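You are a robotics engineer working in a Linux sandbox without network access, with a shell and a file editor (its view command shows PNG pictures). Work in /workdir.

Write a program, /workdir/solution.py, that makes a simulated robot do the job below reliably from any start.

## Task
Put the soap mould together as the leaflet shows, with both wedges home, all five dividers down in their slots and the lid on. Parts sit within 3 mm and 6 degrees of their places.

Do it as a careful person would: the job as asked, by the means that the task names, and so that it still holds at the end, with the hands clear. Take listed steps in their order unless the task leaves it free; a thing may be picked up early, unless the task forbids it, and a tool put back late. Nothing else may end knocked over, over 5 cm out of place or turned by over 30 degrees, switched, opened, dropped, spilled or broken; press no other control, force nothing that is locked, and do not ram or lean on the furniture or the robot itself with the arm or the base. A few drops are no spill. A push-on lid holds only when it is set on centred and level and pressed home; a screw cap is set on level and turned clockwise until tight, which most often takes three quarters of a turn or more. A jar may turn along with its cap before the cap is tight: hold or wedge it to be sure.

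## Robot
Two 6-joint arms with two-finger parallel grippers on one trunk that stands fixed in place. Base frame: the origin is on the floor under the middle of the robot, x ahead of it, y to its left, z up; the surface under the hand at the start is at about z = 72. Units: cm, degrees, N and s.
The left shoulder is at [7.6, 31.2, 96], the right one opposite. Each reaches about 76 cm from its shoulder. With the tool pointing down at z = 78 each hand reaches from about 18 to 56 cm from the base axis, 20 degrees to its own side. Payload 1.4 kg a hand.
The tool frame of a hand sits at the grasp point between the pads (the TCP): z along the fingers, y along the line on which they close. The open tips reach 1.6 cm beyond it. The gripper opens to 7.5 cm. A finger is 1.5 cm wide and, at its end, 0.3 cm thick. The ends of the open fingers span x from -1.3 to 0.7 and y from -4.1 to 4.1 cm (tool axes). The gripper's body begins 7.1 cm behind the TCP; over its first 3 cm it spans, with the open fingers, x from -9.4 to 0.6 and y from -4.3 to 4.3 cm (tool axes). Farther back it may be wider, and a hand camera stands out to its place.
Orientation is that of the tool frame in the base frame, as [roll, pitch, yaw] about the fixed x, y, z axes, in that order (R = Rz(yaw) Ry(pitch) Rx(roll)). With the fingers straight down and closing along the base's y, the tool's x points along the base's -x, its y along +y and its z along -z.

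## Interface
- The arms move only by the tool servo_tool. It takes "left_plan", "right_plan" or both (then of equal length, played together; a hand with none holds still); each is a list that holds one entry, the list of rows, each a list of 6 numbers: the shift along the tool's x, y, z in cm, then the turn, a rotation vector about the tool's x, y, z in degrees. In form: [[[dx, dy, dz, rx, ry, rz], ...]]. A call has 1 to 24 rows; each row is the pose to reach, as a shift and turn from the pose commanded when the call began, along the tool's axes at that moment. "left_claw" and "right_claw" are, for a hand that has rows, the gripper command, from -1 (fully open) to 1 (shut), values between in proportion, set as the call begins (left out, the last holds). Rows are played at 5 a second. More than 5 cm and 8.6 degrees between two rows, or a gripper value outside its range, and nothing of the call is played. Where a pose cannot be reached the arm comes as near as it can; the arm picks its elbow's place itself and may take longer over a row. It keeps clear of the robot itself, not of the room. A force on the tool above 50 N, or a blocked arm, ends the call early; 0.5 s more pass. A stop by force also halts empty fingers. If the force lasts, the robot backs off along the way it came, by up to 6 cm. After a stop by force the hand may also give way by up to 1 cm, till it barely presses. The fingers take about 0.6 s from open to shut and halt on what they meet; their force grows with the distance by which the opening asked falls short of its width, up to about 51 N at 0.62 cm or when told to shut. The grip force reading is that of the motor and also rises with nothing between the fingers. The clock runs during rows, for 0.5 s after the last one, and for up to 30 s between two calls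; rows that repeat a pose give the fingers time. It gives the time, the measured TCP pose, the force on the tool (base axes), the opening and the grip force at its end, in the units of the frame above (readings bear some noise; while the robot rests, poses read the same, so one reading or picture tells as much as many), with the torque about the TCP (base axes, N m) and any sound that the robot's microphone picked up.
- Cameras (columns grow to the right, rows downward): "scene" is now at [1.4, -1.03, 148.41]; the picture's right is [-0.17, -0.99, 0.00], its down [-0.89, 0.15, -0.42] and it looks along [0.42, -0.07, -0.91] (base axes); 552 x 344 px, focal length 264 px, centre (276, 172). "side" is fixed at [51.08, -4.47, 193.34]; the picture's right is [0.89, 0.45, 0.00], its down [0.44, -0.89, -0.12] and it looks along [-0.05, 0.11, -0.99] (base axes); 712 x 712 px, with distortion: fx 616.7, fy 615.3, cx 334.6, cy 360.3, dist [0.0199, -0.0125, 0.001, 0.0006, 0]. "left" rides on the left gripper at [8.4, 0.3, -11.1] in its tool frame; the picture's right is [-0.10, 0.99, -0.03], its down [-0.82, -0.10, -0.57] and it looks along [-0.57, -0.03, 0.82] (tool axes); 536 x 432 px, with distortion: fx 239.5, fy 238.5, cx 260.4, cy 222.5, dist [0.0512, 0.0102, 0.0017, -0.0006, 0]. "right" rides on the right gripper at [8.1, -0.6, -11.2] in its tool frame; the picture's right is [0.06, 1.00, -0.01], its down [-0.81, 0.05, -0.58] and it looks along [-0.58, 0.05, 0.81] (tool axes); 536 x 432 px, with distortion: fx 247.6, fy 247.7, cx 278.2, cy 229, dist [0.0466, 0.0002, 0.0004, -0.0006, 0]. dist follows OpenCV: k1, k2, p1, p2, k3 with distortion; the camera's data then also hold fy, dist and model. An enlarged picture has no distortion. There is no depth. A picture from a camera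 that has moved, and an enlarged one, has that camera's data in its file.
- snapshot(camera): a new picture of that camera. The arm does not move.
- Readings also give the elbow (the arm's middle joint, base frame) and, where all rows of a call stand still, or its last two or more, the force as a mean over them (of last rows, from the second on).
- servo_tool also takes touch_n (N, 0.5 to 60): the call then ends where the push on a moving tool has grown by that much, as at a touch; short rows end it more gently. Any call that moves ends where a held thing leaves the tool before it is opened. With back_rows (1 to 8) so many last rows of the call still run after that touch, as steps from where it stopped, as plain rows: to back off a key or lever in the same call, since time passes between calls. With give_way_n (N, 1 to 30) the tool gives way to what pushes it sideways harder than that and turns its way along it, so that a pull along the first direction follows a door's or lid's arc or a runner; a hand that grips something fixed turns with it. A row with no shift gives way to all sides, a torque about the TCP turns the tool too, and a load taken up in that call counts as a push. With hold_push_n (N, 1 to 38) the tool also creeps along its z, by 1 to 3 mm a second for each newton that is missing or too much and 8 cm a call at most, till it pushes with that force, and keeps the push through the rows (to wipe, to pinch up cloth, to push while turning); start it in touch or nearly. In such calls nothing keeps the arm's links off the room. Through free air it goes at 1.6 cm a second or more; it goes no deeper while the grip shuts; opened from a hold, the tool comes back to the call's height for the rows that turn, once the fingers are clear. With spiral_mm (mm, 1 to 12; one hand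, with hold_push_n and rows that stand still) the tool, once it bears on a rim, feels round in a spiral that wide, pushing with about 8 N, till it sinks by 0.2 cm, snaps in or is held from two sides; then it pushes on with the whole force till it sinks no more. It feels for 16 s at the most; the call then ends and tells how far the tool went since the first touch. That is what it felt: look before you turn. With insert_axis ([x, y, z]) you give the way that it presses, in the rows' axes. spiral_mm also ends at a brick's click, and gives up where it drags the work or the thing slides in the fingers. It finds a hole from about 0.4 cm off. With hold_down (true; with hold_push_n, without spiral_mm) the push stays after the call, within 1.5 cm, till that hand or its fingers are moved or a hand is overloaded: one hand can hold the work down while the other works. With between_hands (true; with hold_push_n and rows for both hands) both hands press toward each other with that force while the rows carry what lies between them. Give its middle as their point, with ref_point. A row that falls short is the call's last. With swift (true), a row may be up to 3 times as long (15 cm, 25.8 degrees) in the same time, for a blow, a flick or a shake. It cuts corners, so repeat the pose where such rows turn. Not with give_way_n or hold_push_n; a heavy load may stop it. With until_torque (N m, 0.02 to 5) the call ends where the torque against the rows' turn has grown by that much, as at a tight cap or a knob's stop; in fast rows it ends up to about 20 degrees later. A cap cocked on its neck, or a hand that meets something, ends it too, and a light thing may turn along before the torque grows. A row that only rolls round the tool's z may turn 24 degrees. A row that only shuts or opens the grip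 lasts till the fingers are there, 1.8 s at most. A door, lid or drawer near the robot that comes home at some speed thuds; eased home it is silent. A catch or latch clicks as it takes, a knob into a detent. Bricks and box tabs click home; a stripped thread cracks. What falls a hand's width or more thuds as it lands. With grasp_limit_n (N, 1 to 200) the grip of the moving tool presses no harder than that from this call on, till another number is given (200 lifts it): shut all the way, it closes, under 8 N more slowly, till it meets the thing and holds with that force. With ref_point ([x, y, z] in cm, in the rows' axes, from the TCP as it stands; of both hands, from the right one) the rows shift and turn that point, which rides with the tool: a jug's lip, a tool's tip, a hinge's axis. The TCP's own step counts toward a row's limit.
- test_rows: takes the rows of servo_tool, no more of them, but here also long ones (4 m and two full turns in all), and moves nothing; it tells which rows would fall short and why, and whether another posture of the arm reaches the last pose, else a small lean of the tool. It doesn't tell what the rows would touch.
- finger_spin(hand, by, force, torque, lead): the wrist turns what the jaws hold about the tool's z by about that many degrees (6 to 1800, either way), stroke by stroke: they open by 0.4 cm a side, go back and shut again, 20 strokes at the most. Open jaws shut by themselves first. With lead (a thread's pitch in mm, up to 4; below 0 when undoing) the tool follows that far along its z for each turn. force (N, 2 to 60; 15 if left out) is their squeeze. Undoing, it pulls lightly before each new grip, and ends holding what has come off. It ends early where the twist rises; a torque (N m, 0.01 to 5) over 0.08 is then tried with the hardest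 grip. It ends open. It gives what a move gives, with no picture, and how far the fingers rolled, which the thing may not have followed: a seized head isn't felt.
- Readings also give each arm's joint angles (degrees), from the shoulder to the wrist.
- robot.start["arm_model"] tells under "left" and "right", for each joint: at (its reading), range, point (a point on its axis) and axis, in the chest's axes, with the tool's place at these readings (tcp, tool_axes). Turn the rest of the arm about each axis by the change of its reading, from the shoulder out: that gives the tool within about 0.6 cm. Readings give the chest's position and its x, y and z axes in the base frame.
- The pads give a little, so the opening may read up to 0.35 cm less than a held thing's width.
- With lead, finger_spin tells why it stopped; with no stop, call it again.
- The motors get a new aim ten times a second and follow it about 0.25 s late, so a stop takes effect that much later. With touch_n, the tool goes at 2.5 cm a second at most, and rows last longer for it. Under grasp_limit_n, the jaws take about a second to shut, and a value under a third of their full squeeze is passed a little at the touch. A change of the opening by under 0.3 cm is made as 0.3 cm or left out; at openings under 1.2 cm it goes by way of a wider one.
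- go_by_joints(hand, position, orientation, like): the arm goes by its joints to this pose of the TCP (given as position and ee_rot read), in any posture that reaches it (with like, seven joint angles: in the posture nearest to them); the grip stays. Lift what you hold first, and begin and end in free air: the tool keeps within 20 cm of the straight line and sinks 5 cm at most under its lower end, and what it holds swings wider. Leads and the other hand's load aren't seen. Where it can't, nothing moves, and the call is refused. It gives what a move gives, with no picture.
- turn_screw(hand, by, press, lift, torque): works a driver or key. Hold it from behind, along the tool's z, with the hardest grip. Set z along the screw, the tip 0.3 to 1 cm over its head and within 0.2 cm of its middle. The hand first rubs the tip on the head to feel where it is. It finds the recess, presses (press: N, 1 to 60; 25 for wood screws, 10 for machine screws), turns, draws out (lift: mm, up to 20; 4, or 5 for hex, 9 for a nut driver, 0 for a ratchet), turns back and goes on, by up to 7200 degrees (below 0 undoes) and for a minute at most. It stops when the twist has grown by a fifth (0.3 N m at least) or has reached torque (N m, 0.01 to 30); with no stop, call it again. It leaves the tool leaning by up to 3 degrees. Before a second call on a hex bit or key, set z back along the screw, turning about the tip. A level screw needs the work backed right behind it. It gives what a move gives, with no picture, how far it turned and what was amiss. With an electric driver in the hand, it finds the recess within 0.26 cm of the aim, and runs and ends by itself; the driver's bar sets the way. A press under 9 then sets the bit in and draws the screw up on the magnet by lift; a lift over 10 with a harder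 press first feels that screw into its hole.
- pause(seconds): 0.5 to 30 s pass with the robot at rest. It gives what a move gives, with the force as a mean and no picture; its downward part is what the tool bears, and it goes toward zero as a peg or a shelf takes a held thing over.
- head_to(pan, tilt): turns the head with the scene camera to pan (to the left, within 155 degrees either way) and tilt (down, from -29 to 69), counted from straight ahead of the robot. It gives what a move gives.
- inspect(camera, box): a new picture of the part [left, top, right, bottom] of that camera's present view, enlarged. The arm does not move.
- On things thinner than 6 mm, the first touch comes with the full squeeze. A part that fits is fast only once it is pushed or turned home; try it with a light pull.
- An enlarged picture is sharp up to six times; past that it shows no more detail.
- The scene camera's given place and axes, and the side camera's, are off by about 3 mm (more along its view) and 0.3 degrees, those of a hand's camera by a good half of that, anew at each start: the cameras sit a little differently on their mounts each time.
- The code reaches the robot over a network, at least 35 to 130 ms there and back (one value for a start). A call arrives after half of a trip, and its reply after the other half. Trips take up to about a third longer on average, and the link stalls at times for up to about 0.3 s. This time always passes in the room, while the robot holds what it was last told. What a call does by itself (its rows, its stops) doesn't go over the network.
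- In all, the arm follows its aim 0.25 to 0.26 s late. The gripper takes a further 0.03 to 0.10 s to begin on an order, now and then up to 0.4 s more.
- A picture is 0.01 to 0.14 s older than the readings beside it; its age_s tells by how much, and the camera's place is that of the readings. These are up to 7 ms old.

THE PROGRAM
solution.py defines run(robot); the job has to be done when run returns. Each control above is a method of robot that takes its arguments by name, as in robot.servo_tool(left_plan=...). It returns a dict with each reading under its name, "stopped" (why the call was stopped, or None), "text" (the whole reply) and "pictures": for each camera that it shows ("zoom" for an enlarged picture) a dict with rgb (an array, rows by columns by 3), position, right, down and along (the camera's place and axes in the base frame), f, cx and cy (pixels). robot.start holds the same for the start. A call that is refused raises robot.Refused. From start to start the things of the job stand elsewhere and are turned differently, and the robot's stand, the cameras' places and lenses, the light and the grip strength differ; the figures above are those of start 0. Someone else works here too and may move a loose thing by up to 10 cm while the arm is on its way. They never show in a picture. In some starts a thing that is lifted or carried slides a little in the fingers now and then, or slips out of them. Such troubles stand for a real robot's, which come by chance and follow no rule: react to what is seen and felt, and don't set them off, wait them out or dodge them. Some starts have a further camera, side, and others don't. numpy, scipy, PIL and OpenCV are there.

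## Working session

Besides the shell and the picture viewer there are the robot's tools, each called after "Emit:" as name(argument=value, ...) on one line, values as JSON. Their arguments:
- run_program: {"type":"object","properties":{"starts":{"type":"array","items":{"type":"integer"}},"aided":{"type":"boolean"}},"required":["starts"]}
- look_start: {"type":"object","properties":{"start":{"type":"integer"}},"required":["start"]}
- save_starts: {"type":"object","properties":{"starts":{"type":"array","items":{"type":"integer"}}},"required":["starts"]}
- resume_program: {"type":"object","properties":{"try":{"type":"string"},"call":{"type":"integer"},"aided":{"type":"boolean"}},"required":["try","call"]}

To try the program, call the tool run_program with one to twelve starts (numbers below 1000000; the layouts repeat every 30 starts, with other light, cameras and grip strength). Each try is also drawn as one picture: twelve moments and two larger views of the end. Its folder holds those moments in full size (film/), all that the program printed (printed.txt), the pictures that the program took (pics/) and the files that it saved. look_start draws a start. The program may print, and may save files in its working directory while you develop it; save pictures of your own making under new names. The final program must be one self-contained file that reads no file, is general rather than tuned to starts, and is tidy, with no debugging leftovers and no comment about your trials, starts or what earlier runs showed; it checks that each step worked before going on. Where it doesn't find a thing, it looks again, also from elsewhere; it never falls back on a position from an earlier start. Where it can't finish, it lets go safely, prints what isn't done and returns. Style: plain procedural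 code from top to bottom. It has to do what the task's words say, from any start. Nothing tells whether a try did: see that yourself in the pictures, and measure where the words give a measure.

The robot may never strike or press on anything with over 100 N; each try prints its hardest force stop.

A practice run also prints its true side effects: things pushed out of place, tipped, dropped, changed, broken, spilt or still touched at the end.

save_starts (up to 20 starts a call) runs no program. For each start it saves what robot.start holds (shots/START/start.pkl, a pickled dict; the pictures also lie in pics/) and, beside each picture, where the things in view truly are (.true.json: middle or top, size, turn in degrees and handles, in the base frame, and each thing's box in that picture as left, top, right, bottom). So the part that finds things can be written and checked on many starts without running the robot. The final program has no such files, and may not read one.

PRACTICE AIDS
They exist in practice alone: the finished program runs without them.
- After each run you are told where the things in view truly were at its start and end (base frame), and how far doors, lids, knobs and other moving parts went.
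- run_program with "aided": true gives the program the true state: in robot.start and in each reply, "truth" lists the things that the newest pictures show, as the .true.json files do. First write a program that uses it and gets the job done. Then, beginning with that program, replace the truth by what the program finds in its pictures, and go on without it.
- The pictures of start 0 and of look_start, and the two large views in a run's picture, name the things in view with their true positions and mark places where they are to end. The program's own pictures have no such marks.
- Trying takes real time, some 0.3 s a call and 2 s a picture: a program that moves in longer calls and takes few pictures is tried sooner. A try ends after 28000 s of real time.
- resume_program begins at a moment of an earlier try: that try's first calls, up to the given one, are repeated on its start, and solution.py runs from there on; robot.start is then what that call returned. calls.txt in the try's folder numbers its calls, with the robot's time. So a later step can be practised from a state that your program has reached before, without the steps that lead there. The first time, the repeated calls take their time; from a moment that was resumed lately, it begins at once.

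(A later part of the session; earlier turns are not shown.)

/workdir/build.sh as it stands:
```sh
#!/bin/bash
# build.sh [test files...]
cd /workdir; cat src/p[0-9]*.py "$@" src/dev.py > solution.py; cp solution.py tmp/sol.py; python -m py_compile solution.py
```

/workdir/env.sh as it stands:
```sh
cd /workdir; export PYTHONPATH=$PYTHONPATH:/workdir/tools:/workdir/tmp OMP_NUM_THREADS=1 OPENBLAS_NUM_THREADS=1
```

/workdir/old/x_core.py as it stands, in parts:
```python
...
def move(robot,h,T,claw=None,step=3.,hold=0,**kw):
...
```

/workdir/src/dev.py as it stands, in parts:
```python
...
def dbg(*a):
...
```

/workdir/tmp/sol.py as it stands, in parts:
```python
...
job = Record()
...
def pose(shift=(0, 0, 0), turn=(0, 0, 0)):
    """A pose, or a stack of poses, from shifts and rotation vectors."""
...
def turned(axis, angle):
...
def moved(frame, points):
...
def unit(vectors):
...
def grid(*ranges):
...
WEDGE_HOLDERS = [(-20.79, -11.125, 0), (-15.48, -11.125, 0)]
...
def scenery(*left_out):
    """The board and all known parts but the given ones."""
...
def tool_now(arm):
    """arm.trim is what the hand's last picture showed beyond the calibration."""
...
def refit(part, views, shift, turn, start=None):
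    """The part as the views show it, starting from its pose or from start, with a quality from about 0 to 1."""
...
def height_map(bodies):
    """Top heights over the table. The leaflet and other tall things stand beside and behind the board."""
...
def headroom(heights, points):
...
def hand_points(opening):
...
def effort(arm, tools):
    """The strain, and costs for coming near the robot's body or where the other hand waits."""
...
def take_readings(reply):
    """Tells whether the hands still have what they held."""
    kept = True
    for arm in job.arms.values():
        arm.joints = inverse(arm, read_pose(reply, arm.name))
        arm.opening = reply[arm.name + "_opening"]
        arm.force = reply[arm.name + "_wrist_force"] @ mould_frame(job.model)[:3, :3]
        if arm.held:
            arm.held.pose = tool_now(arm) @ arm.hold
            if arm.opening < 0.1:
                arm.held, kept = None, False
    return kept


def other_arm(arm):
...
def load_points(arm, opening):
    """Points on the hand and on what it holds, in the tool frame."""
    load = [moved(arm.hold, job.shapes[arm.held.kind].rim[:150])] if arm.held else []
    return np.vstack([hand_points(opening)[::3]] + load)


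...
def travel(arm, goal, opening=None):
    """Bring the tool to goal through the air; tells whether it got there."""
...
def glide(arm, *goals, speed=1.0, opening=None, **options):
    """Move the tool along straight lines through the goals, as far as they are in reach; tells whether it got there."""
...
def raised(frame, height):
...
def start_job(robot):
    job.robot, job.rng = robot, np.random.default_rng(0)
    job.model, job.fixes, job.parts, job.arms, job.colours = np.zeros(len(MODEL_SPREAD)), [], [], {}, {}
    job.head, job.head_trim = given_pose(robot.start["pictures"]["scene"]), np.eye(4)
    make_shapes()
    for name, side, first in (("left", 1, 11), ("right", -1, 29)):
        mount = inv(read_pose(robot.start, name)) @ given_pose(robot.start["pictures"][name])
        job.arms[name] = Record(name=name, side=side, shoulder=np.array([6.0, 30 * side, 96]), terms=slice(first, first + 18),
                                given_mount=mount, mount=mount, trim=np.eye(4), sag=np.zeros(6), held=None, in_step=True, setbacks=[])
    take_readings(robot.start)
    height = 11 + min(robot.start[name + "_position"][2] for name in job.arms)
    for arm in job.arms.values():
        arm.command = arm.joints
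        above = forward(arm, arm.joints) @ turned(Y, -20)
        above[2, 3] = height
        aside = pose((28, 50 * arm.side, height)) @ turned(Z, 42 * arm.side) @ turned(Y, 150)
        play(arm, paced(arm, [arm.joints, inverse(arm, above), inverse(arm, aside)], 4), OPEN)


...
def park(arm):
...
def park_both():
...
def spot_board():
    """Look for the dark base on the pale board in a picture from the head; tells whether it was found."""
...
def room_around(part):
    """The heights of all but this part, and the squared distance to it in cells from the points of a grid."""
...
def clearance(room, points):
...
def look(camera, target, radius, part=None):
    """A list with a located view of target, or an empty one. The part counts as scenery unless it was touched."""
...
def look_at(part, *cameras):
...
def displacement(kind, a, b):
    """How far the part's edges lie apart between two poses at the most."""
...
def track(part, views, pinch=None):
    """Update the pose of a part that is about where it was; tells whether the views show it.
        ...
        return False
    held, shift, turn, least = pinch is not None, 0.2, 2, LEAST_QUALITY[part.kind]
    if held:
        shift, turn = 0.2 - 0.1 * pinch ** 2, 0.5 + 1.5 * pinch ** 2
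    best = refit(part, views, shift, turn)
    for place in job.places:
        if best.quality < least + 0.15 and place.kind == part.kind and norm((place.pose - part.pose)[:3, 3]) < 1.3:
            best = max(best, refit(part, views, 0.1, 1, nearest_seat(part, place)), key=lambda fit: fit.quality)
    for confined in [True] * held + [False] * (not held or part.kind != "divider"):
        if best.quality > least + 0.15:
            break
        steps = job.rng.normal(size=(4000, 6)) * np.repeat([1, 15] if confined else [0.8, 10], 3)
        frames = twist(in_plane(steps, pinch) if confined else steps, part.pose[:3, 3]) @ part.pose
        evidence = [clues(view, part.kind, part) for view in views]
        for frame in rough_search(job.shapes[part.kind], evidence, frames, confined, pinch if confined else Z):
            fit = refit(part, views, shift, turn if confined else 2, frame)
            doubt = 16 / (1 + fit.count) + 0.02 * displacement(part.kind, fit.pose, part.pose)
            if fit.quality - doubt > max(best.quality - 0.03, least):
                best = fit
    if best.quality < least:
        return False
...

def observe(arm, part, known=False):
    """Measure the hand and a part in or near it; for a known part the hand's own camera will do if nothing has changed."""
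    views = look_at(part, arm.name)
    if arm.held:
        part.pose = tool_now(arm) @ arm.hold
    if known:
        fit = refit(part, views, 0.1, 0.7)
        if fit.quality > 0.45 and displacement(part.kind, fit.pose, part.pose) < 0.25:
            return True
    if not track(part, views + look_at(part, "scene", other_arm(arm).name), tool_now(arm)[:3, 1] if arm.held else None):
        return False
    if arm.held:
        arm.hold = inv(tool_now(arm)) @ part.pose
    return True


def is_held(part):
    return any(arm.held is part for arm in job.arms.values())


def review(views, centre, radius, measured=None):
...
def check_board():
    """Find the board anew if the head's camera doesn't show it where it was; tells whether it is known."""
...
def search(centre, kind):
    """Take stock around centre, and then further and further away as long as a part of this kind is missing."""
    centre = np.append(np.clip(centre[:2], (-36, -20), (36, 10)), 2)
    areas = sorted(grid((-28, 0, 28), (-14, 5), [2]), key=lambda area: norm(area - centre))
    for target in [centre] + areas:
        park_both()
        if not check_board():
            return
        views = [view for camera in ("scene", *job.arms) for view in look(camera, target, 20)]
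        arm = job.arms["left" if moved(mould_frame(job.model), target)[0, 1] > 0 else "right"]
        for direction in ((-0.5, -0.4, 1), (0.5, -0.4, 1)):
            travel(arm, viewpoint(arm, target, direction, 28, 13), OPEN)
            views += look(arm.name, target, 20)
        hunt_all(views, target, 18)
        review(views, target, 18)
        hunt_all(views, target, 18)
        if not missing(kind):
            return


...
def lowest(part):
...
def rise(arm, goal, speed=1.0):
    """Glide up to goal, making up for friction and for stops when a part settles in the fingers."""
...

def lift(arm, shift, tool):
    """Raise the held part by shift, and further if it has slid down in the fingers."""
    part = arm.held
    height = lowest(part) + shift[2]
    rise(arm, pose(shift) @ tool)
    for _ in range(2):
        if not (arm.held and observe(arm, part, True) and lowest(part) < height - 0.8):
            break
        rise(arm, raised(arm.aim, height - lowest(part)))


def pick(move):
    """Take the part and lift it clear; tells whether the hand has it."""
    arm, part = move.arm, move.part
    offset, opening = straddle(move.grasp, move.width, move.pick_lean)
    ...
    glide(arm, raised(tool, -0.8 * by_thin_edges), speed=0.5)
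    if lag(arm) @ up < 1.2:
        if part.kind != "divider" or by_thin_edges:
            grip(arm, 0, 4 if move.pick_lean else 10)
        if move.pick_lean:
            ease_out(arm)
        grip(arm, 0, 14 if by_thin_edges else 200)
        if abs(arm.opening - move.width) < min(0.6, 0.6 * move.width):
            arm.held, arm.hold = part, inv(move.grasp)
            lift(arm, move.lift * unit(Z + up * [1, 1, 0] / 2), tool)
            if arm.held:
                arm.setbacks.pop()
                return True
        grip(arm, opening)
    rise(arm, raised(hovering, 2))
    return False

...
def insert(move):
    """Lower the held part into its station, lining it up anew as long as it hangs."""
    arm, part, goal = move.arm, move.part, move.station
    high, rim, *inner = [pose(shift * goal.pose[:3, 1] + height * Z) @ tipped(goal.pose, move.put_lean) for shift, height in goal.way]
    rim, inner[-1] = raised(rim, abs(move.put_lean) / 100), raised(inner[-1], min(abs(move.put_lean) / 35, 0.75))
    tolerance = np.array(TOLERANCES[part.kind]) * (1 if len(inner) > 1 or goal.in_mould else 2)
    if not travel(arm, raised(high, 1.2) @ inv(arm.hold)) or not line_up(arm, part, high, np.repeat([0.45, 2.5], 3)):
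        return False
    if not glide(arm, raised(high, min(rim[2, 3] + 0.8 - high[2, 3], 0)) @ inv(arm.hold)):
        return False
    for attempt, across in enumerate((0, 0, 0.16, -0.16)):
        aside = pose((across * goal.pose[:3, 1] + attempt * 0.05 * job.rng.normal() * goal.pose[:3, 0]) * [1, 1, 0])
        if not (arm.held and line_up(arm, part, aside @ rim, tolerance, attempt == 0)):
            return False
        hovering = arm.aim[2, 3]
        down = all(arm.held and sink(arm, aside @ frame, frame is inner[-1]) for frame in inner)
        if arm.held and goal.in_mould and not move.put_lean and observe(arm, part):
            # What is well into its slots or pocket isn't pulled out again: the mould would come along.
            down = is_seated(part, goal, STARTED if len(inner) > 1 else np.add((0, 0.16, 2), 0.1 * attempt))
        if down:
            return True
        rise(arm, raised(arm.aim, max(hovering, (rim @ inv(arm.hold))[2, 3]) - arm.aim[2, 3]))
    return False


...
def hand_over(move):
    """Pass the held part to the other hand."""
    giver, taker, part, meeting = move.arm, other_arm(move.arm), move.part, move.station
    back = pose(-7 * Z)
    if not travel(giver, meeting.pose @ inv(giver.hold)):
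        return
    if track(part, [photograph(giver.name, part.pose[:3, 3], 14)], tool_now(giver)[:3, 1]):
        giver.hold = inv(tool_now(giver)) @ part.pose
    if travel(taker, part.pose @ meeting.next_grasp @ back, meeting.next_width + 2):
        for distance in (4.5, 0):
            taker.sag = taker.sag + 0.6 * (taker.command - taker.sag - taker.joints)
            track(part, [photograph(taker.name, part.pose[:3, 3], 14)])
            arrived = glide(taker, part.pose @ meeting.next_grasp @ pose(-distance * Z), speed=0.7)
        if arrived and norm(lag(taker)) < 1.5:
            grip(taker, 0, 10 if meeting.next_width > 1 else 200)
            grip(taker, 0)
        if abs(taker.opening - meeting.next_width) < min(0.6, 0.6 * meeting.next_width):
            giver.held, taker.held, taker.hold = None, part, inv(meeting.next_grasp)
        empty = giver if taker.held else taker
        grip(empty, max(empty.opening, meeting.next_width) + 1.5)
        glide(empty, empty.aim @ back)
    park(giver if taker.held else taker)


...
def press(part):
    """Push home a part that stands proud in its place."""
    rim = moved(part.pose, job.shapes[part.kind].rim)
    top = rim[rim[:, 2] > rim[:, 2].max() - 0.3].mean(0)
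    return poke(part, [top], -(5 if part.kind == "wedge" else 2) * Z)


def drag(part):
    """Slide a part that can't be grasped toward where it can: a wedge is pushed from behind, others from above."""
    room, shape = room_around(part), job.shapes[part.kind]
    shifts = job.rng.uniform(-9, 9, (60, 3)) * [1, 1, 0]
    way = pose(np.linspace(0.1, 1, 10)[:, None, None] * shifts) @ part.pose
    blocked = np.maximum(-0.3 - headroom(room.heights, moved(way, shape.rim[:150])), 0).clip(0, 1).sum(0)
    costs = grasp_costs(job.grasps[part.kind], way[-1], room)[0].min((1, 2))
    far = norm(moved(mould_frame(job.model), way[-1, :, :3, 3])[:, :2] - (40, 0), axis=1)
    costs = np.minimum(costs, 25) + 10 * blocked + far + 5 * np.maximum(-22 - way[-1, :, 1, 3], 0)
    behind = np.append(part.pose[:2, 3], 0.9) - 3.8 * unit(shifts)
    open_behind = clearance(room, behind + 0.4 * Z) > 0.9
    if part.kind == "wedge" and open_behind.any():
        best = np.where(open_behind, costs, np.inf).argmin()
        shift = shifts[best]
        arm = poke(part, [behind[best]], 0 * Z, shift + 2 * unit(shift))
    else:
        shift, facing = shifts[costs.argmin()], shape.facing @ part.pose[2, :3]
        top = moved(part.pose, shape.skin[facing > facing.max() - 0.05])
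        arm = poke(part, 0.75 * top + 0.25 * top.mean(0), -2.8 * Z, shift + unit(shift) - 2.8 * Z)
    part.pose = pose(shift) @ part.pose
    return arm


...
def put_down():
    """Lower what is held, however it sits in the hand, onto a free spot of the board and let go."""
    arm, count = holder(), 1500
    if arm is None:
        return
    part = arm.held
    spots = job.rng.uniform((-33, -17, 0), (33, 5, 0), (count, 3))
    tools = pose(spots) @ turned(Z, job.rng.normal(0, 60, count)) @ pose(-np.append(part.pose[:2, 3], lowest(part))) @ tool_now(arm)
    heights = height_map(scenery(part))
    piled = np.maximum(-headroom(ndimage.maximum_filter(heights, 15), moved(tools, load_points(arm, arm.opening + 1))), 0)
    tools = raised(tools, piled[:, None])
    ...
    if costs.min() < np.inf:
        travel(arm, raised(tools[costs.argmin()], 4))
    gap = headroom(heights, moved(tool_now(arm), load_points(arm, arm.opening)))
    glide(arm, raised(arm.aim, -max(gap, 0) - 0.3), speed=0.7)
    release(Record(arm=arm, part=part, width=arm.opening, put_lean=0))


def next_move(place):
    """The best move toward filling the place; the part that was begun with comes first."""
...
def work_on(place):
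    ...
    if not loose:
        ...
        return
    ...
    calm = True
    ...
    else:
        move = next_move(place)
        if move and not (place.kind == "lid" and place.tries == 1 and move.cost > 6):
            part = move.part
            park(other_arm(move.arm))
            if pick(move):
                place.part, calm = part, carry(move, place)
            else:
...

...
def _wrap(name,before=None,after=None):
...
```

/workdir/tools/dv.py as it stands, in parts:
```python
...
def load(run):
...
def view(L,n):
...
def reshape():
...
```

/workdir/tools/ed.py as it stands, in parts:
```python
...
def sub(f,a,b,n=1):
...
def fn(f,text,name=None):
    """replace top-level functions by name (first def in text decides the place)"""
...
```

```bash
. /workdir/env.sh; python - <<'E'
from ed import *
# wider search for a held part
sub('p9b','''    for confined in [True] * held + [False] * (not held or part.kind != "divider"):
        if best.quality > least + 0.15:
            break
        steps = job.rng.normal(size=(4000, 6)) * np.repeat([1, 15] if confined else [0.8, 10], 3)
''','''    searches = [(True, 1, 15), (True, 2.5, 25)] * held + [(False, 0.8, 10)] * (not held or part.kind != "divider")
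    for confined, *scatter in searches:
        if best.quality > least + 0.15:
            break
        steps = job.rng.normal(size=(4000, 6)) * np.repeat(scatter, 3)
''')
fn('p9b','''
def observe(arm, part, known=False):
    """Measure the hand and a part in or near it; tells whether the part was seen.

    For a known part the hand's own camera will do if nothing has changed. A held part that
    isn't seen may hang lower than thought, so it gets arm.droop more room below it.
    """
    views, seen = look_at(part, arm.name), False
    if arm.held:
        part.pose = tool_now(arm) @ arm.hold
    if known:
        fit = refit(part, views, 0.1, 0.7)
        seen = fit.quality > 0.45 and displacement(part.kind, fit.pose, part.pose) < 0.25
    if not seen:
        views += look_at(part, "scene", other_arm(arm).name)
        seen = track(part, views, tool_now(arm)[:3, 1] if arm.held else None)
    if arm.held:
        arm.hold, arm.droop = inv(tool_now(arm)) @ part.pose, 0 if seen else 5
    return seen
''')
fn('p9b','''
def lift(arm, shift, tool):
    """Raise the held part by shift, and further if it has slid down in the fingers."""
    part = arm.held
    height = lowest(part) + shift[2]
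    rise(arm, pose(shift) @ tool)
    for _ in range(2):
        if arm.held:
            observe(arm, part, True)
        short = height - lowest(part) + arm.droop
        if not arm.held or short < 0.8:
            break
        rise(arm, raised(arm.aim, short))
''')
sub('p9b','''    rim, inner[-1] = raised(rim''','''    high = raised(high, arm.droop)
    rim, inner[-1] = raised(rim''')
sub('p9b','arm.held, arm.hold = part, inv(move.grasp)','arm.held, arm.hold, arm.droop = part, inv(move.grasp), 0')
sub('p9b','giver.held, taker.held, taker.hold = None, part, inv(meeting.next_grasp)','giver.held, taker.held, taker.hold, taker.droop = None, part, inv(meeting.next_grasp), 0')
sub('p8','held=None, in_step','held=None, droop=0, in_step')
sub('p7','''    load = [moved(arm.hold, job.shapes[arm.held.kind].rim[:150])] if arm.held else []
    return np.vstack([hand_points(opening)[::3]] + load)
''','''    points = [hand_points(opening)[::3]]
    if arm.held:
        points.append(moved(arm.hold, job.shapes[arm.held.kind].rim[:150]) - arm.droop * tool_now(arm)[2, :3])
    return np.vstack(points)
''')
sub('p9c','''                if not check_board():
                    break
''','''                if not check_board() or attempt > 1:
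                    break
''')
sub('p9c','''    gap = headroom(heights, moved(tool_now(arm), load_points(arm, arm.opening)))
''','''    if arm.held:
        observe(arm, part)
    arm.droop = 0
    gap = headroom(heights, moved(tool_now(arm), load_points(arm, arm.opening)))
''')
fn('p9b','''
def poise(spots, shift, heights_after):
    """Bring the shut fingertips of a hand 1 cm over one of the spots, to push along shift from there.

    heights_after is the height map at the end of that push. Gives the arm and whether it got there.
    """
    count = 6000
    spots, leans = job.rng.choice(spots, count), job.rng.normal(size=(count, 3)) * [28, 28, 0]
    tools = pose(spots, leans) @ turned(X, 180) @ turned(Z, job.rng.uniform(0, 360, count)) @ pose(-1.6 * Z)
    ends = pose(shift) @ tools
    points = hand_points(0)[::3]
    points = points[points[:, 2] < 0.3]
    before, after = (ndimage.maximum_filter(heights, 5) for heights in (height_map(scenery()), heights_after))
    gap = np.minimum(headroom(before, moved(tools, points)), headroom(after, moved(ends, points)))
    costs = np.array([effort(arm, np.array([raised(tools, 4), tools, ends])).sum(0) for arm in job.arms.values()])
    costs += np.where(gap > 0.2, 20 * (1 + tools[:, 2, 2]) + norm(spots - spots.mean(0) - shift / 4, axis=1), np.inf)
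    hand, best = np.unravel_index(costs.argmin(), costs.shape)
    arm = list(job.arms.values())[hand]
    park(other_arm(arm))
    if costs.min() == np.inf or not travel(arm, raised(tools[best], 4), 0):
        return arm, False
    for height in (2, 1):
        glide(arm, raised(tools[best], height), speed=0.7)
        arm.sag = arm.sag + 0.6 * (arm.command - arm.sag - arm.joints)
        look(arm.name, spots[best], 11)
    return arm, True


def poke(part, spots, depth, shift):
    """Push a part with the fingertips, first down by depth from one of the spots and then along shift; gives the arm."""
    arm, ready = poise(spots, shift, height_map(scenery(part)))
    if ready:
        tool = raised(arm.aim, -1 - depth)
        glide(arm, tool, pose(shift) @ tool, speed=0.5)
        rise(arm, pose(shift + (depth + 5) * Z) @ tool)
    return arm


def draw_board_nearer():
    """Hook behind a wedge holder and turn the board a few degrees, so that the sides' racks come within reach.

    The soft arm gives way under the load, so each short step starts from where the hand has got to.
    """
    room, distance = room_around(None), 5.2
    spots = job.scale * np.vstack([holder + grid((-1, 0, 1), (2.1, 2.5), [0.5]) for holder in WEDGE_HOLDERS])
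    free = clearance(room, spots + 0.5 * Z) > 0.6
    job.drawn = True
    arm, ready = poise(spots[free] if free.any() else spots, -distance * Y, height_map([]))
    if ready:
        sag, tool = arm.sag, raised(arm.aim, -1.3)
        glide(arm, tool, speed=0.5)
        for _ in range(12):
            gone = tool[1, 3] - tool_now(arm)[1, 3]
            if gone > distance - 0.4:
                break
            arm.sag = arm.command - arm.joints
            glide(arm, pose(-min(gone + 1.5, distance) * Y) @ tool, speed=0.3)
        arm.sag = sag
        glide(arm, arm.aim, pose(0.8 * Y) @ arm.aim, speed=0.5)
        rise(arm, raised(arm.aim, 9))
    park_both()
    spot_board()
''','poke')
sub('p9b','return poke(part, [top], -(5 if part.kind == "wedge" else 2) * Z)','return poke(part, [top], 5 if part.kind == "wedge" else 2, 0 * Z)')
sub('p9b','poke(part, [behind[best]], 0 * Z, shift + 2 * unit(shift))','poke(part, [behind[best]], 0, shift + 2 * unit(shift))')
sub('p9b','-2.8 * Z, shift + unit(shift) - 2.8 * Z)','2.8, shift + unit(shift))')
sub('p8','job.robot, job.rng = robot, np.random.default_rng(0)','job.robot, job.rng, job.drawn = robot, np.random.default_rng(0), False')
sub('p9c','''        move = next_move(place)
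''','''        move = next_move(place)
        if place.kind == "side" and not job.drawn and (not move or abs(move.pick_lean) + 6 * move.part.misses > 24):
            draw_board_nearer()
            return
''')
E
./build.sh; cat > tmp/j3.py <<'E'
from dv import *
L=load('027_156');reshape()
for ns in ((67,68),(69,70,71)):
  V=[view(L,n) for n in ns]
  for seed in range(4):
    job.rng=np.random.default_rng(seed)
    job.parts=[Record(kind=k,pose=p,quality=.8,place=None,touched=False) for k,p in V[-1].parts]
    part=max((p for p in job.parts if p.kind=='side'),key=lambda p:p.pose[2,3]);p0=part.pose
    tool=V[0].pose@inv(job.arms['right'].mount)
    t=time.time();r=track(part,V,tool[:3,1]);print(ns,r,part.pose[:3,3],round(time.time()-t,1))
E
python tmp/j3.py
```

```text
[0 p0 t0 c3 w2]  track side True 0.94 [  0.34  -0.97  -2.77 -17.5   -4.23   0.99] [67, 68]
(67, 68) True [-25.59   3.67   4.13] 1.8
[0 p0 t0 c4 w3]  track side False 0.8 [-0.  0.  0. -0.  0.  0.] [67, 68]
(67, 68) False [0.07 4.37 4.81] 1.1
[0 p0 t0 c5 w5]  track side False 0.8 [-0.  0.  0. -0.  0.  0.] [67, 68]
(67, 68) False [0.07 4.37 4.81] 1.3
[0 p0 t0 c6 w6]  track side False 0.8 [-0.  0.  0. -0.  0.  0.] [67, 68]
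(67, 68) False [0.07 4.37 4.81] 1.3
[0 p0 t0 c9 w9]  track side False 0.8 [ 0.  0.  0. -0. -0. -0.] [69, 70, 71]
(69, 70, 71) False [-1.42  3.04 13.83] 3.1
[0 p0 t0 c12 w12]  track side False 0.8 [ 0.  0.  0. -0. -0. -0.] [69, 70, 71]
(69, 70, 71) False [-1.42  3.04 13.83] 2.9
[0 p0 t0 c15 w15]  track side False 0.8 [ 0.  0.  0. -0. -0. -0.] [69, 70, 71]
(69, 70, 71) False [-1.42  3.04 13.83] 2.9
[0 p0 t0 c18 w17]  track side False 0.8 [ 0.  0.  0. -0. -0. -0.] [69, 70, 71]
(69, 70, 71) False [-1.42  3.04 13.83] 2.8
```

```bash
. /workdir/env.sh; cat > tmp/j3.py <<'E'
from dv import *
L=load('027_156');reshape()
sol._wrap('refit',None,lambda r,s,*a:print('   ',r.pose[:3,3],round(r.quality,2),round(r.share,2),round(r.colour,2),r.count))
for ns in ((69,70,71),(69,),(70,),(71,)):
    V=[view(L,n) for n in ns]
    job.parts=[Record(kind=k,pose=p,quality=.8,place=None,touched=False) for k,p in V[-1].parts]
    part=max((p for p in job.parts if p.kind=='side'),key=lambda p:p.pose[2,3]);p0=part.pose
    tool=view(L,69).pose@inv(job.arms['right'].mount)
    sol._snap=lambda v:0
    t=time.time();r=track(part,V,tool[:3,1]);print(ns,r,part.pose[:3,3],round(time.time()-t,1))
for n in (165,166,167,168,169): print([t['centre'] for t in L.log[n][2]['truth'] if t['name']=='slotted side'])
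E
python tmp/j3.py
```

```text
    [-1.2   2.96 13.97] 0.24 0.29 0.39 416
    [-0.99  4.29 10.12] 0.47 0.54 0.76 350
    [-0.57  3.84 11.23] 0.29 0.35 0.7 360
    [-1.03  4.21 10.25] 0.49 0.55 0.73 394
    [-1.02  4.22 10.28] 0.5 0.55 0.73 383
    [-0.55  3.81 11.24] 0.27 0.32 0.7 351
    [0.   4.27 9.32] 0.1 0.28 0.73 323
    [-0.99  4.78  9.86] 0.65 0.65 0.75 416
    [-1.1   3.97 11.58] 0.32 0.32 0.7 604
    [-0.25  1.25 13.3 ] 0.47 0.47 0.76 386
[0 p0 t0 c3 w3]  track side False 0.8 [ 0.  0.  0. -0. -0. -0.] [69, 70, 71]
(69, 70, 71) False [-1.42  3.04 13.83] 2.9
    [-1.03  3.05 13.77] 0.45 0.55 0.38 77
    [-0.27  4.38  9.35] 0.19 0.51 0.25 47
    [-1.14  4.38  9.48] 0.3 0.53 0.33 47
    [-0.25  4.63  8.79] 0.34 0.5 0.71 42
    [-0.67  4.39  9.54] 0.36 0.58 0.36 48
    [-0.85  4.32  9.7 ] 0.37 0.47 0.9 38
    [-0.44  4.39  9.62] 0.38 0.6 0.34 53
    [-0.75  4.21 10.29] 0.72 0.77 0.64 108
    [-0.67  4.33  9.88] 0.56 0.63 0.72 100
    [-0.63  4.36 11.35] 0.75 0.75 0.67 132
[0 p0 t0 c5 w4]  track side True 0.75 [ 0.95  0.54 -2.71  3.36 -7.   -1.79] [69]
(69,) True [-0.63  4.36 11.35] 1.1
    [-1.07  3.19 14.21] 0.25 0.28 0.42 160
    [-0.99  4.26 10.08] 0.82 0.89 0.94 122
    [ 1.66  4.08 10.52] 0.68 0.74 0.81 115
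    [ 1.77  3.88 10.75] 0.67 0.72 0.78 123
[0 p0 t0 c5 w5]  track side True 0.82 [  0.65   0.07  -3.91   0.79 -11.06  -0.14] [70]
(70,) True [-0.99  4.26 10.08] 0.4
    [-1.42  3.03 13.8 ] 0.29 0.37 0.34 192
    [-2.24  4.18 10.37] 0.81 0.86 0.64 169
    [-1.98  3.94 10.64] 0.8 0.83 0.63 182
    [-2.13  3.82 10.69] 0.81 0.84 0.64 175
[0 p0 t0 c5 w5]  track side True 0.81 [-0.62  0.09 -3.68  0.93 -9.43  1.04] [71]
(71,) True [-2.24  4.18 10.37] 0.5
[[61.8, -19.1, 89.1], [61.9, -19.9, 82.5]]
[[62.4, -19.0, 87.8], [61.8, -19.9, 82.5]]
[[62.4, -19.0, 87.8], [61.8, -19.9, 82.5]]
[[62.4, -19.0, 87.8], [61.8, -19.9, 82.5]]
[[62.4, -19.0, 87.8], [61.8, -19.9, 82.5]]
```

```bash
. /workdir/env.sh; cat >> src/dev.py <<'E'
_wrap('draw_board_nearer',lambda:dbg('DRAW',job.model[:4]))
E
./build.sh
```

```text
(no output)
```

Emit:
resume_program(try="027_start186", call=0, aided=true)

```text
refused: call: 1 to 427 in that try
```

Emit:
run_program(starts=[156,186,87,108,44,45], aided=true)

```text
start 156: the program ran to its end; ended at 1365 s after 947 calls; force stops 0; side effects: none; picture: runs/033_start156/film.png
truly, at the start (base frame, cm): slotted side middle [68.4, 6.0, 80.9], turned 76.0 degrees; slotted side middle [62.9, 7.4, 80.9], turned 76.0 degrees; end board middle [54.8, 15.6, 80.3], turned 76.0 degrees; end board middle [52.7, 7.9, 80.3], turned 62.0 degrees; divider middle [41.5, -29.0, 80.3], turned 78.0 degrees; divider middle [41.7, -34.0, 80.3], turned 67.0 degrees; divider middle [42.1, -38.1, 80.3], turned 63.0 degrees; divider middle [38.1, -40.8, 80.3], turned 89.0 degrees; divider middle [36.2, -48.5, 80.3], turned 84.0 degrees; wedge middle [49.2, -5.8, 78.3], turned -108.0 degrees; wedge middle [55.4, -2.5, 78.8], turned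 -142.0 degrees; mould lid middle [53.6, -49.1, 79.7], turned -139.0 degrees; mould board middle [52.7, -16.7, 78.6], turned -104.0 degrees; mould base middle [58.1, -18.0, 80.0], turned -104.0 degrees
truly, at the end (base frame, cm): slotted side middle [53.1, -18.6, 82.4], turned 76.0 degrees; slotted side middle [61.6, -21.0, 82.4], turned -104.0 degrees; end board middle [55.3, -28.1, 83.0], turned -105.0 degrees; end board middle [59.6, -11.5, 83.0], turned -105.0 degrees; divider middle [58.8, -14.6, 83.0], turned -105.0 degrees; divider middle [56.8, -22.4, 83.0], turned -105.0 degrees; divider middle [57.4, -19.8, 83.0], turned 75.0 degrees; divider middle [58.1, -17.2, 83.0], turned 75.0 degrees; divider middle [56.1, -25.1, 83.0], turned 75.0 degrees; wedge middle [52.7, -12.3, 81.6], turned -105.0 degrees; wedge middle [49.7, -24.1, 81.6], turned -104.0 degrees; mould lid middle [57.4, -19.8, 87.0], turned -104.0 degrees; mould base middle [57.4, -19.8, 80.0], turned -104.0 degrees; mould board middle [51.9, -18.5, 78.6], turned -104.0 degrees; toothpaste tube middle [21.9, -63.7, 84.0], turned -156.0 degrees
truly, parts that move: brown carton back bottom flap turns from 90 (shut) to 0 (open) degrees: 0 at the start, 0 to 0 on the way, 0 at the end; brown carton front bottom flap turns from 90 (shut) to 0 (open) degrees: 0 at the start, 0 to 0 on the way, 0 at the end; brown carton left bottom flap turns from 90 (shut) to 0 (open) degrees: 0 at the start, 0 to 0 on the way, 0 at the end

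start 186: the program ran to its end; ended at 637 s after 398 calls; force stops 0; side effects: none; picture: runs/033_start186/film.png
truly, at the start (base frame, cm): slotted side middle [68.4, 6.0, 80.9], turned 76.0 degrees; slotted side middle [62.9, 7.4, 80.9], turned 76.0 degrees; end board middle [54.8, 15.6, 80.3], turned 76.0 degrees; end board middle [52.7, 7.9, 80.3], turned 62.0 degrees; divider middle [41.5, -29.0, 80.3], turned 78.0 degrees; divider middle [41.7, -34.0, 80.3], turned 67.0 degrees; divider middle [42.1, -38.1, 80.3], turned 63.0 degrees; divider middle [38.1, -40.8, 80.3], turned 89.0 degrees; divider middle [36.2, -48.5, 80.3], turned 84.0 degrees; wedge middle [49.0, -5.7, 78.3], turned -110.0 degrees; wedge middle [55.4, -2.5, 78.8], turned -142.0 degrees; mould lid middle [53.6, -49.1, 79.7], turned -139.0 degrees; mould board middle [52.7, -16.7, 78.6], turned -104.0 degrees; mould base middle [58.1, -18.0, 80.0], turned -104.0 degrees
truly, at the end (base frame, cm): slotted side middle [69.0, 6.3, 80.9], turned 76.0 degrees; slotted side middle [62.4, -19.1, 82.4], turned -104.0 degrees; end board middle [54.8, 15.6, 80.3], turned 76.0 degrees; end board middle [52.8, 7.9, 80.3], turned 62.0 degrees; divider middle [41.5, -29.0, 80.3], turned 78.0 degrees; divider middle [41.7, -34.0, 80.3], turned 67.0 degrees; divider middle [42.1, -38.1, 80.3], turned 63.0 degrees; divider middle [38.1, -40.8, 80.3], turned 89.0 degrees; divider middle [36.2, -48.5, 80.3], turned 84.0 degrees; wedge middle [49.1, -5.7, 78.3], turned -110.0 degrees; wedge middle [55.4, -2.5, 78.8], turned -144.0 degrees; mould lid middle [53.6, -49.1, 79.7], turned -139.0 degrees; toothpaste tube middle [21.9, -63.7, 84.0], turned -156.0 degrees
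Not done, not in place: side, end board, end board, wedge, wedge, divider, divider, divider, divider, divider, lid

start 87: the program ran to its end; ended at 1159 s after 833 calls; force stops 0; side effects: none; picture: runs/033_start87/film.png
truly, at the start (base frame, cm): slotted side middle [67.8, 23.7, 79.2], turned 90.0 degrees; slotted side middle [62.2, 23.7, 79.2], turned 90.0 degrees; end board middle [52.5, 29.8, 78.6], turned 90.0 degrees; end board middle [52.4, 24.7, 78.6], turned 90.0 degrees; divider middle [49.5, -16.1, 78.6], turned 76.0 degrees; divider middle [51.6, -21.3, 78.6], turned 89.0 degrees; divider middle [51.2, -25.1, 78.6], turned 89.0 degrees; divider middle [51.9, -28.1, 78.6], turned 88.0 degrees; divider middle [50.7, -34.3, 78.6], turned 90.0 degrees; wedge middle [56.5, 19.3, 77.2], turned 136.0 degrees; wedge middle [51.8, 1.3, 77.2], turned -84.0 degrees; mould lid middle [69.3, -31.4, 78.1], turned 167.0 degrees; toothpaste tube middle [50.2, -55.4, 82.4], turned -72.0 degrees; shampoo flask middle [63.7, -56.0, 80.6], turned -116.0 degrees
truly, at the end (base frame, cm): slotted side middle [59.0, -1.9, 80.7], turned 90.0 degrees; slotted side middle [67.8, -1.9, 80.7], turned -90.0 degrees; end board middle [63.4, 6.7, 81.3], turned 90.0 degrees; end board middle [63.4, -10.4, 81.3], turned -90.0 degrees; divider middle [63.4, 3.5, 81.3], turned 90.0 degrees; divider middle [63.4, 0.8, 81.3], turned 90.0 degrees; divider middle [63.4, -4.6, 81.3], turned 90.0 degrees; divider middle [63.4, -1.9, 81.3], turned 90.0 degrees; divider middle [63.4, -7.3, 81.3], turned 90.0 degrees; wedge middle [57.0, -7.9, 79.9], turned -90.0 degrees; wedge middle [57.0, 4.3, 79.9], turned -90.0 degrees; mould lid middle [63.5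, -1.9, 85.2], turned -90.0 degrees; toothpaste tube middle [50.2, -55.4, 82.4], turned -72.0 degrees

start 108: the program ran to its end; ended at 1026 s after 807 calls; force stops 0; side effects: none; picture: runs/033_start108/film.png
truly, at the start (base frame, cm): slotted side middle [69.9, 20.6, 72.3], turned 80.0 degrees; slotted side middle [64.0, 21.6, 72.3], turned 80.0 degrees; end board middle [54.9, 29.7, 71.7], turned 80.0 degrees; end board middle [54.0, 24.4, 71.7], turned 80.0 degrees; divider middle [42.9, -22.0, 71.7], turned 74.0 degrees; divider middle [43.8, -24.7, 71.7], turned 80.0 degrees; divider middle [42.7, -26.9, 71.7], turned 81.0 degrees; divider middle [42.4, -32.9, 71.7], turned 80.0 degrees; divider middle [41.6, -37.0, 71.7], turned 80.0 degrees; wedge middle [57.3, 11.6, 69.8], turned 28.0 degrees; wedge middle [50.7, 3.6, 69.8], turned 136.0 degrees; mould lid middle [60.4, -34.5, 71.1], turned -1.0 degrees; mould board middle [54.9, -4.4, 70.1], turned -100.0 degrees; mould base middle [60.8, -5.4, 71.4], turned -100.0 degrees
truly, at the end (base frame, cm): slotted side middle [53.0, -3.3, 73.8], turned 84.0 degrees; slotted side middle [62.3, -4.2, 73.8], turned -96.0 degrees; end board middle [58.6, 5.2, 74.4], turned 84.0 degrees; end board middle [56.8, -12.8, 74.4], turned 84.0 degrees; divider middle [58.0, -0.9, 74.4], turned 84.0 degrees; divider middle [57.1, -9.4, 74.4], turned 84.0 degrees; divider middle [58.2, 1.9, 74.4], turned 84.0 degrees; divider middle [57.4, -6.6, 74.4], turned 84.0 degrees; divider middle [57.7, -3.8, 74.4], turned 84.0 degrees; wedge middle [50.3, -9.6, 72.9], turned -96.0 degrees; wedge middle [51.6, 3.3, 72.9], turned -96.0 degrees; mould lid middle [57.8, -3.7, 78.2], turned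 84.0 degrees
truly, parts that move: brown carton left bottom flap turns from 90 (shut) to 0 (open) degrees: 0 at the start, 0 to 0 on the way, 0 at the end; brown carton front bottom flap turns from 90 (shut) to 0 (open) degrees: 0 at the start, 0 to 0 on the way, 0 at the end; brown carton back bottom flap turns from 90 (shut) to 0 (open) degrees: 0 at the start, 0 to 0 on the way, 0 at the end

start 44: the program ran to its end; ended at 849 s after 653 calls; force stops 0; side effects: none; picture: runs/033_start44/film.png
truly, at the start (base frame, cm): slotted side middle [64.5, 3.6, 74.6], turned 79.0 degrees; slotted side middle [59.3, 6.7, 74.6], turned 79.0 degrees; end board middle [49.1, 10.5, 74.0], turned 81.0 degrees; end board middle [49.5, 7.4, 74.0], turned 79.0 degrees; divider middle [41.1, -33.9, 74.0], turned 80.0 degrees; divider middle [39.2, -39.1, 74.0], turned 79.0 degrees; divider middle [37.8, -41.0, 74.0], turned 76.0 degrees; divider middle [36.1, -48.6, 74.0], turned 72.0 degrees; divider middle [34.2, -51.6, 74.0], turned 64.0 degrees; wedge middle [52.0, 1.6, 72.5], turned -59.0 degrees; wedge middle [43.2, -19.9, 72.5], turned -177.0 degrees; mould lid middle [60.7, -47.6, 73.4], turned 100.0 degrees; mould board middle [50.0, -20.0, 72.4], turned -101.0 degrees; mould base middle [55.6, -21.0, 73.7], turned -101.0 degrees
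truly, at the end (base frame, cm): slotted side middle [48.1, -19.1, 76.2], turned 83.0 degrees; slotted side middle [56.8, -20.2, 76.2], turned -97.0 degrees; end board middle [51.5, -28.2, 76.8], turned 83.0 degrees; end board middle [53.5, -11.1, 76.8], turned 83.0 degrees; divider middle [52.2, -22.3, 76.8], turned 83.0 degrees; divider middle [51.9, -25.0, 76.8], turned 83.0 degrees; divider middle [52.8, -16.9, 76.8], turned 83.0 degrees; divider middle [53.1, -14.2, 76.8], turned 83.0 degrees; divider middle [52.5, -19.6, 76.8], turned 83.0 degrees; wedge middle [45.4, -25.0, 75.3], turned -96.0 degrees; wedge middle [46.8, -12.8, 75.3], turned -96.0 degrees; mould lid middle [52.5, -19.6, 80.7], turned 83.0 degrees; mould board middle [46.9, -18.9, 72.4], turned -97.0 degrees; mould base middle [52.4, -19.6, 73.7], turned -96.0 degrees

start 45: the program ran to its end; ended at 1294 s after 927 calls; force stops 0; side effects: none; picture: runs/033_start45/film.png
truly, at the start (base frame, cm): slotted side middle [66.2, 8.2, 73.0], turned 85.0 degrees; slotted side middle [60.5, 8.7, 73.0], turned 85.0 degrees; end board middle [51.2, 15.8, 72.4], turned 85.0 degrees; end board middle [50.7, 10.6, 72.4], turned 85.0 degrees; divider middle [47.3, -31.8, 72.4], turned 92.0 degrees; divider middle [42.3, -38.1, 72.4], turned 75.0 degrees; divider middle [44.4, -41.3, 72.4], turned 85.0 degrees; divider middle [44.7, -46.6, 72.4], turned 87.0 degrees; divider middle [43.6, -49.2, 72.4], turned 85.0 degrees; wedge middle [49.6, -11.3, 70.8], turned 124.0 degrees; wedge middle [49.2, -1.2, 72.1], turned -95.0 degrees; mould lid middle [64.4, -52.6, 71.5], turned -7.0 degrees; roll-on deodorant middle [63.1, 30.9, 73.9], turned -171.0 degrees
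truly, at the end (base frame, cm): slotted side middle [57.9, -15.3, 74.6], turned 89.0 degrees; slotted side middle [66.9, -15.6, 74.6], turned -91.0 degrees; end board middle [62.2, -24.1, 75.2], turned 89.0 degrees; end board middle [62.5, -6.7, 75.2], turned 89.0 degrees; divider middle [62.4, -15.5, 75.2], turned 88.0 degrees; divider middle [62.4, -9.9, 75.2], turned -91.0 degrees; divider middle [62.5, -12.7, 75.2], turned 88.0 degrees; divider middle [49.2, -45.5, 71.7], turned 89.0 degrees; divider middle [62.4, -18.2, 75.2], turned 88.0 degrees; wedge middle [55.8, -21.5, 73.7], turned -91.0 degrees; wedge middle [56.0, -9.1, 73.7], turned -91.0 degrees; mould lid middle [69.8, -50.4, 71.5], turned -4.0 degrees; roll-on deodorant middle [63.1, 30.9, 73.9], turned -171.0 degrees
truly, parts that move: brown carton back bottom flap turns from 90 (shut) to 0 (open) degrees: 0 at the start, 0 to 0 on the way, 0 at the end; brown carton back wall turns from 90 (shut) to 0 (open) degrees: 178 at the start, 178 to 178 on the way, 178 at the end; brown carton right wall turns from 90 (shut) to 0 (open) degrees: 2 at the start, 2 to 2 on the way, 2 at the end
Not done, not in place: divider, lid
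```

```bash
. /workdir/env.sh; for s in 156 186 87 108 44 45; do echo == $s; grep -h "DRAW\|SPOT\|PICK side\|NOROUTE" runs/033_start$s/dbg.txt | head -9 | sed -E 's/ t[0-9]+ c[0-9]+ w[0-9]+//; s/ +/ /g' | cut -c1-120; done
```

```text
== 156
[40 p19] PICK side right [-25.71 -1.41 3.22] w 1.3 slack 1.4 cost 28.23 lean 12.0 0 to [ -3. -17. 3.22]
[94 p38] PICK side right [ -2.94 -16.84 3.35] w 1.3 slack 1.4 cost 4.85 lean 0.0 -12.0 to [0. 4.41 4.8 ]
[138 p57] DRAW [ 58.08 -17.91 77.78 -103.92]
[138 p57] NOROUTE right [-20.09 -8.38 5.78]
[140 p59] SPOT True [ 58.08 -17.91 77.78 -103.92]
[140 p59] PICK side right [-25.72 4.24 3.24] w 1.3 slack 1.4 cost 33.82 lean 36.0 0.0 to [ 0. -4.39 4.8 ]
== 186
[38 p19] PICK side right [-25.79 -1.42 3.21] w 1.3 slack 1.4 cost 28.26 lean 12.0 0 to [ -3. -17. 3.23]
[94 p39] PICK side right [ -3. -16.98 3.26] w 1.3 slack 1.4 cost 4.81 lean 0.0 -12.0 to [0. 4.43 4.82]
[136 p55] DRAW [ 57.98 -17.71 77.81 -103.76]
[138 p57] SPOT True [ 57.98 -17.71 77.81 -103.76]
[138 p57] PICK side right [-25.78 4.24 3.21] w 1.3 slack 0.94 cost 31.82 lean 36.0 0.0 to [ 0. -4.4 4.82]
[183 p73] PICK side right [-26.72 4.08 3.24] w 1.3 slack 0.96 cost 42.38 lean 36.0 0.0 to [ 0. -4.4 4.82]
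[224 p87] PICK side right [-26.5 5.47 3.12] w 1.3 slack 0.6 cost 44.29 lean 42.0 0.0 to [ 0. -4.4 4.82]
[241 p92] PICK side right [-26.61 4.13 2.95] w 1.3 slack 0.94 cost 48.44 lean 36.0 0.0 to [ 0. -4.4 4.82]
[259 p97] PICK side right [-26.51 3.61 3.26] w 1.3 slack 1.4 cost 44.08 lean 36.0 0.0 to [ 0. -4.4 4.82]
== 87
[37 p19] PICK side left [-25.77 -1.42 3.18] w 1.3 slack 1.4 cost 27.35 lean 24.0 -42.0 to [0. 4.42 4.71]
[84 p36] DRAW [ 63.94 -2.85 75.82 -91. ]
[86 p38] SPOT True [ 63.94 -2.85 75.82 -91. ]
[86 p38] PICK side left [-25.77 4.21 3.2 ] w 1.3 slack 1.4 cost 50.16 lean 30.0 0 to [ -9. -17. 3.15]
[148 p69] PICK side right [ -9.01 -16.89 3.41] w 1.3 slack 1.18 cost 16.55 lean 0.0 0.0 to [ 0. -4.4 4.71]
== 108
[37 p19] PICK side left [-27.29 -1.51 3.17] w 1.38 slack 1.4 cost 19.54 lean 18.0 -36.0 to [0. 4.68 4.72]
[102 p49] PICK side right [-5.77 3.53 5.19] w 1.38 slack 1.4 cost 7.46 lean 0.0 18.0 to [0. 4.68 4.72]
[114 p56] PICK side right [-0.06 3.5 5.24] w 1.38 slack 1.4 cost 11.85 lean 0.0 12.0 to [0. 4.68 4.72]
[167 p81] DRAW [ 60.29 -5.2 69.37 -99.74]
[187 p85] SPOT True [ 57.12 -3.5 69.43 -95.38]
[187 p85] PICK side left [-27.29 4.48 3.12] w 1.38 slack 1.4 cost 11.25 lean 18.0 0.0 to [ 0. -4.66 4.72]
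== 44
[36 p19] DRAW [ 55.45 -20.45 71.6 -100.41]
[53 p23] SPOT True [ 52.3 -19.06 71.6 -96.26]
[53 p23] PICK side right [-27.77 -1.51 3.18] w 1.3 slack 1.4 cost 16.11 lean 18.0 -12.0 to [0. 4.41 4.74]
[100 p41] PICK side right [-25.73 4.22 3.17] w 1.3 slack 0.83 cost 9.46 lean 12.0 0.0 to [ 0. -4.39 4.74]
== 45
[36 p19] PICK side left [-26.13 -1.43 3.3 ] w 1.32 slack 1.4 cost 23.31 lean 12.0 0 to [ -9. -17. 3.27]
[73 p33] PICK side right [ -9.04 -17.04 3.38] w 1.32 slack 1.4 cost 5.01 lean 0.0 -12.0 to [0. 4.48 4.87]
[113 p48] DRAW [ 59.17 -17.69 69.64 -95.42]
[113 p48] NOROUTE right [-14.48 -8.55 5.95]
[115 p50] SPOT True [ 59.17 -17.69 69.64 -95.42]
[115 p50] PICK side right [-26.14 4.29 3.25] w 1.32 slack 0.94 cost 27.21 lean 30.0 0.0 to [ 0. -4.46 4.87]
[163 p72] PICK side right [ -9.05 -16.88 3.29] w 1.32 slack 1.4 cost 0.89 lean 0.0 0.0 to [ 0. -4.46 4.87]
```

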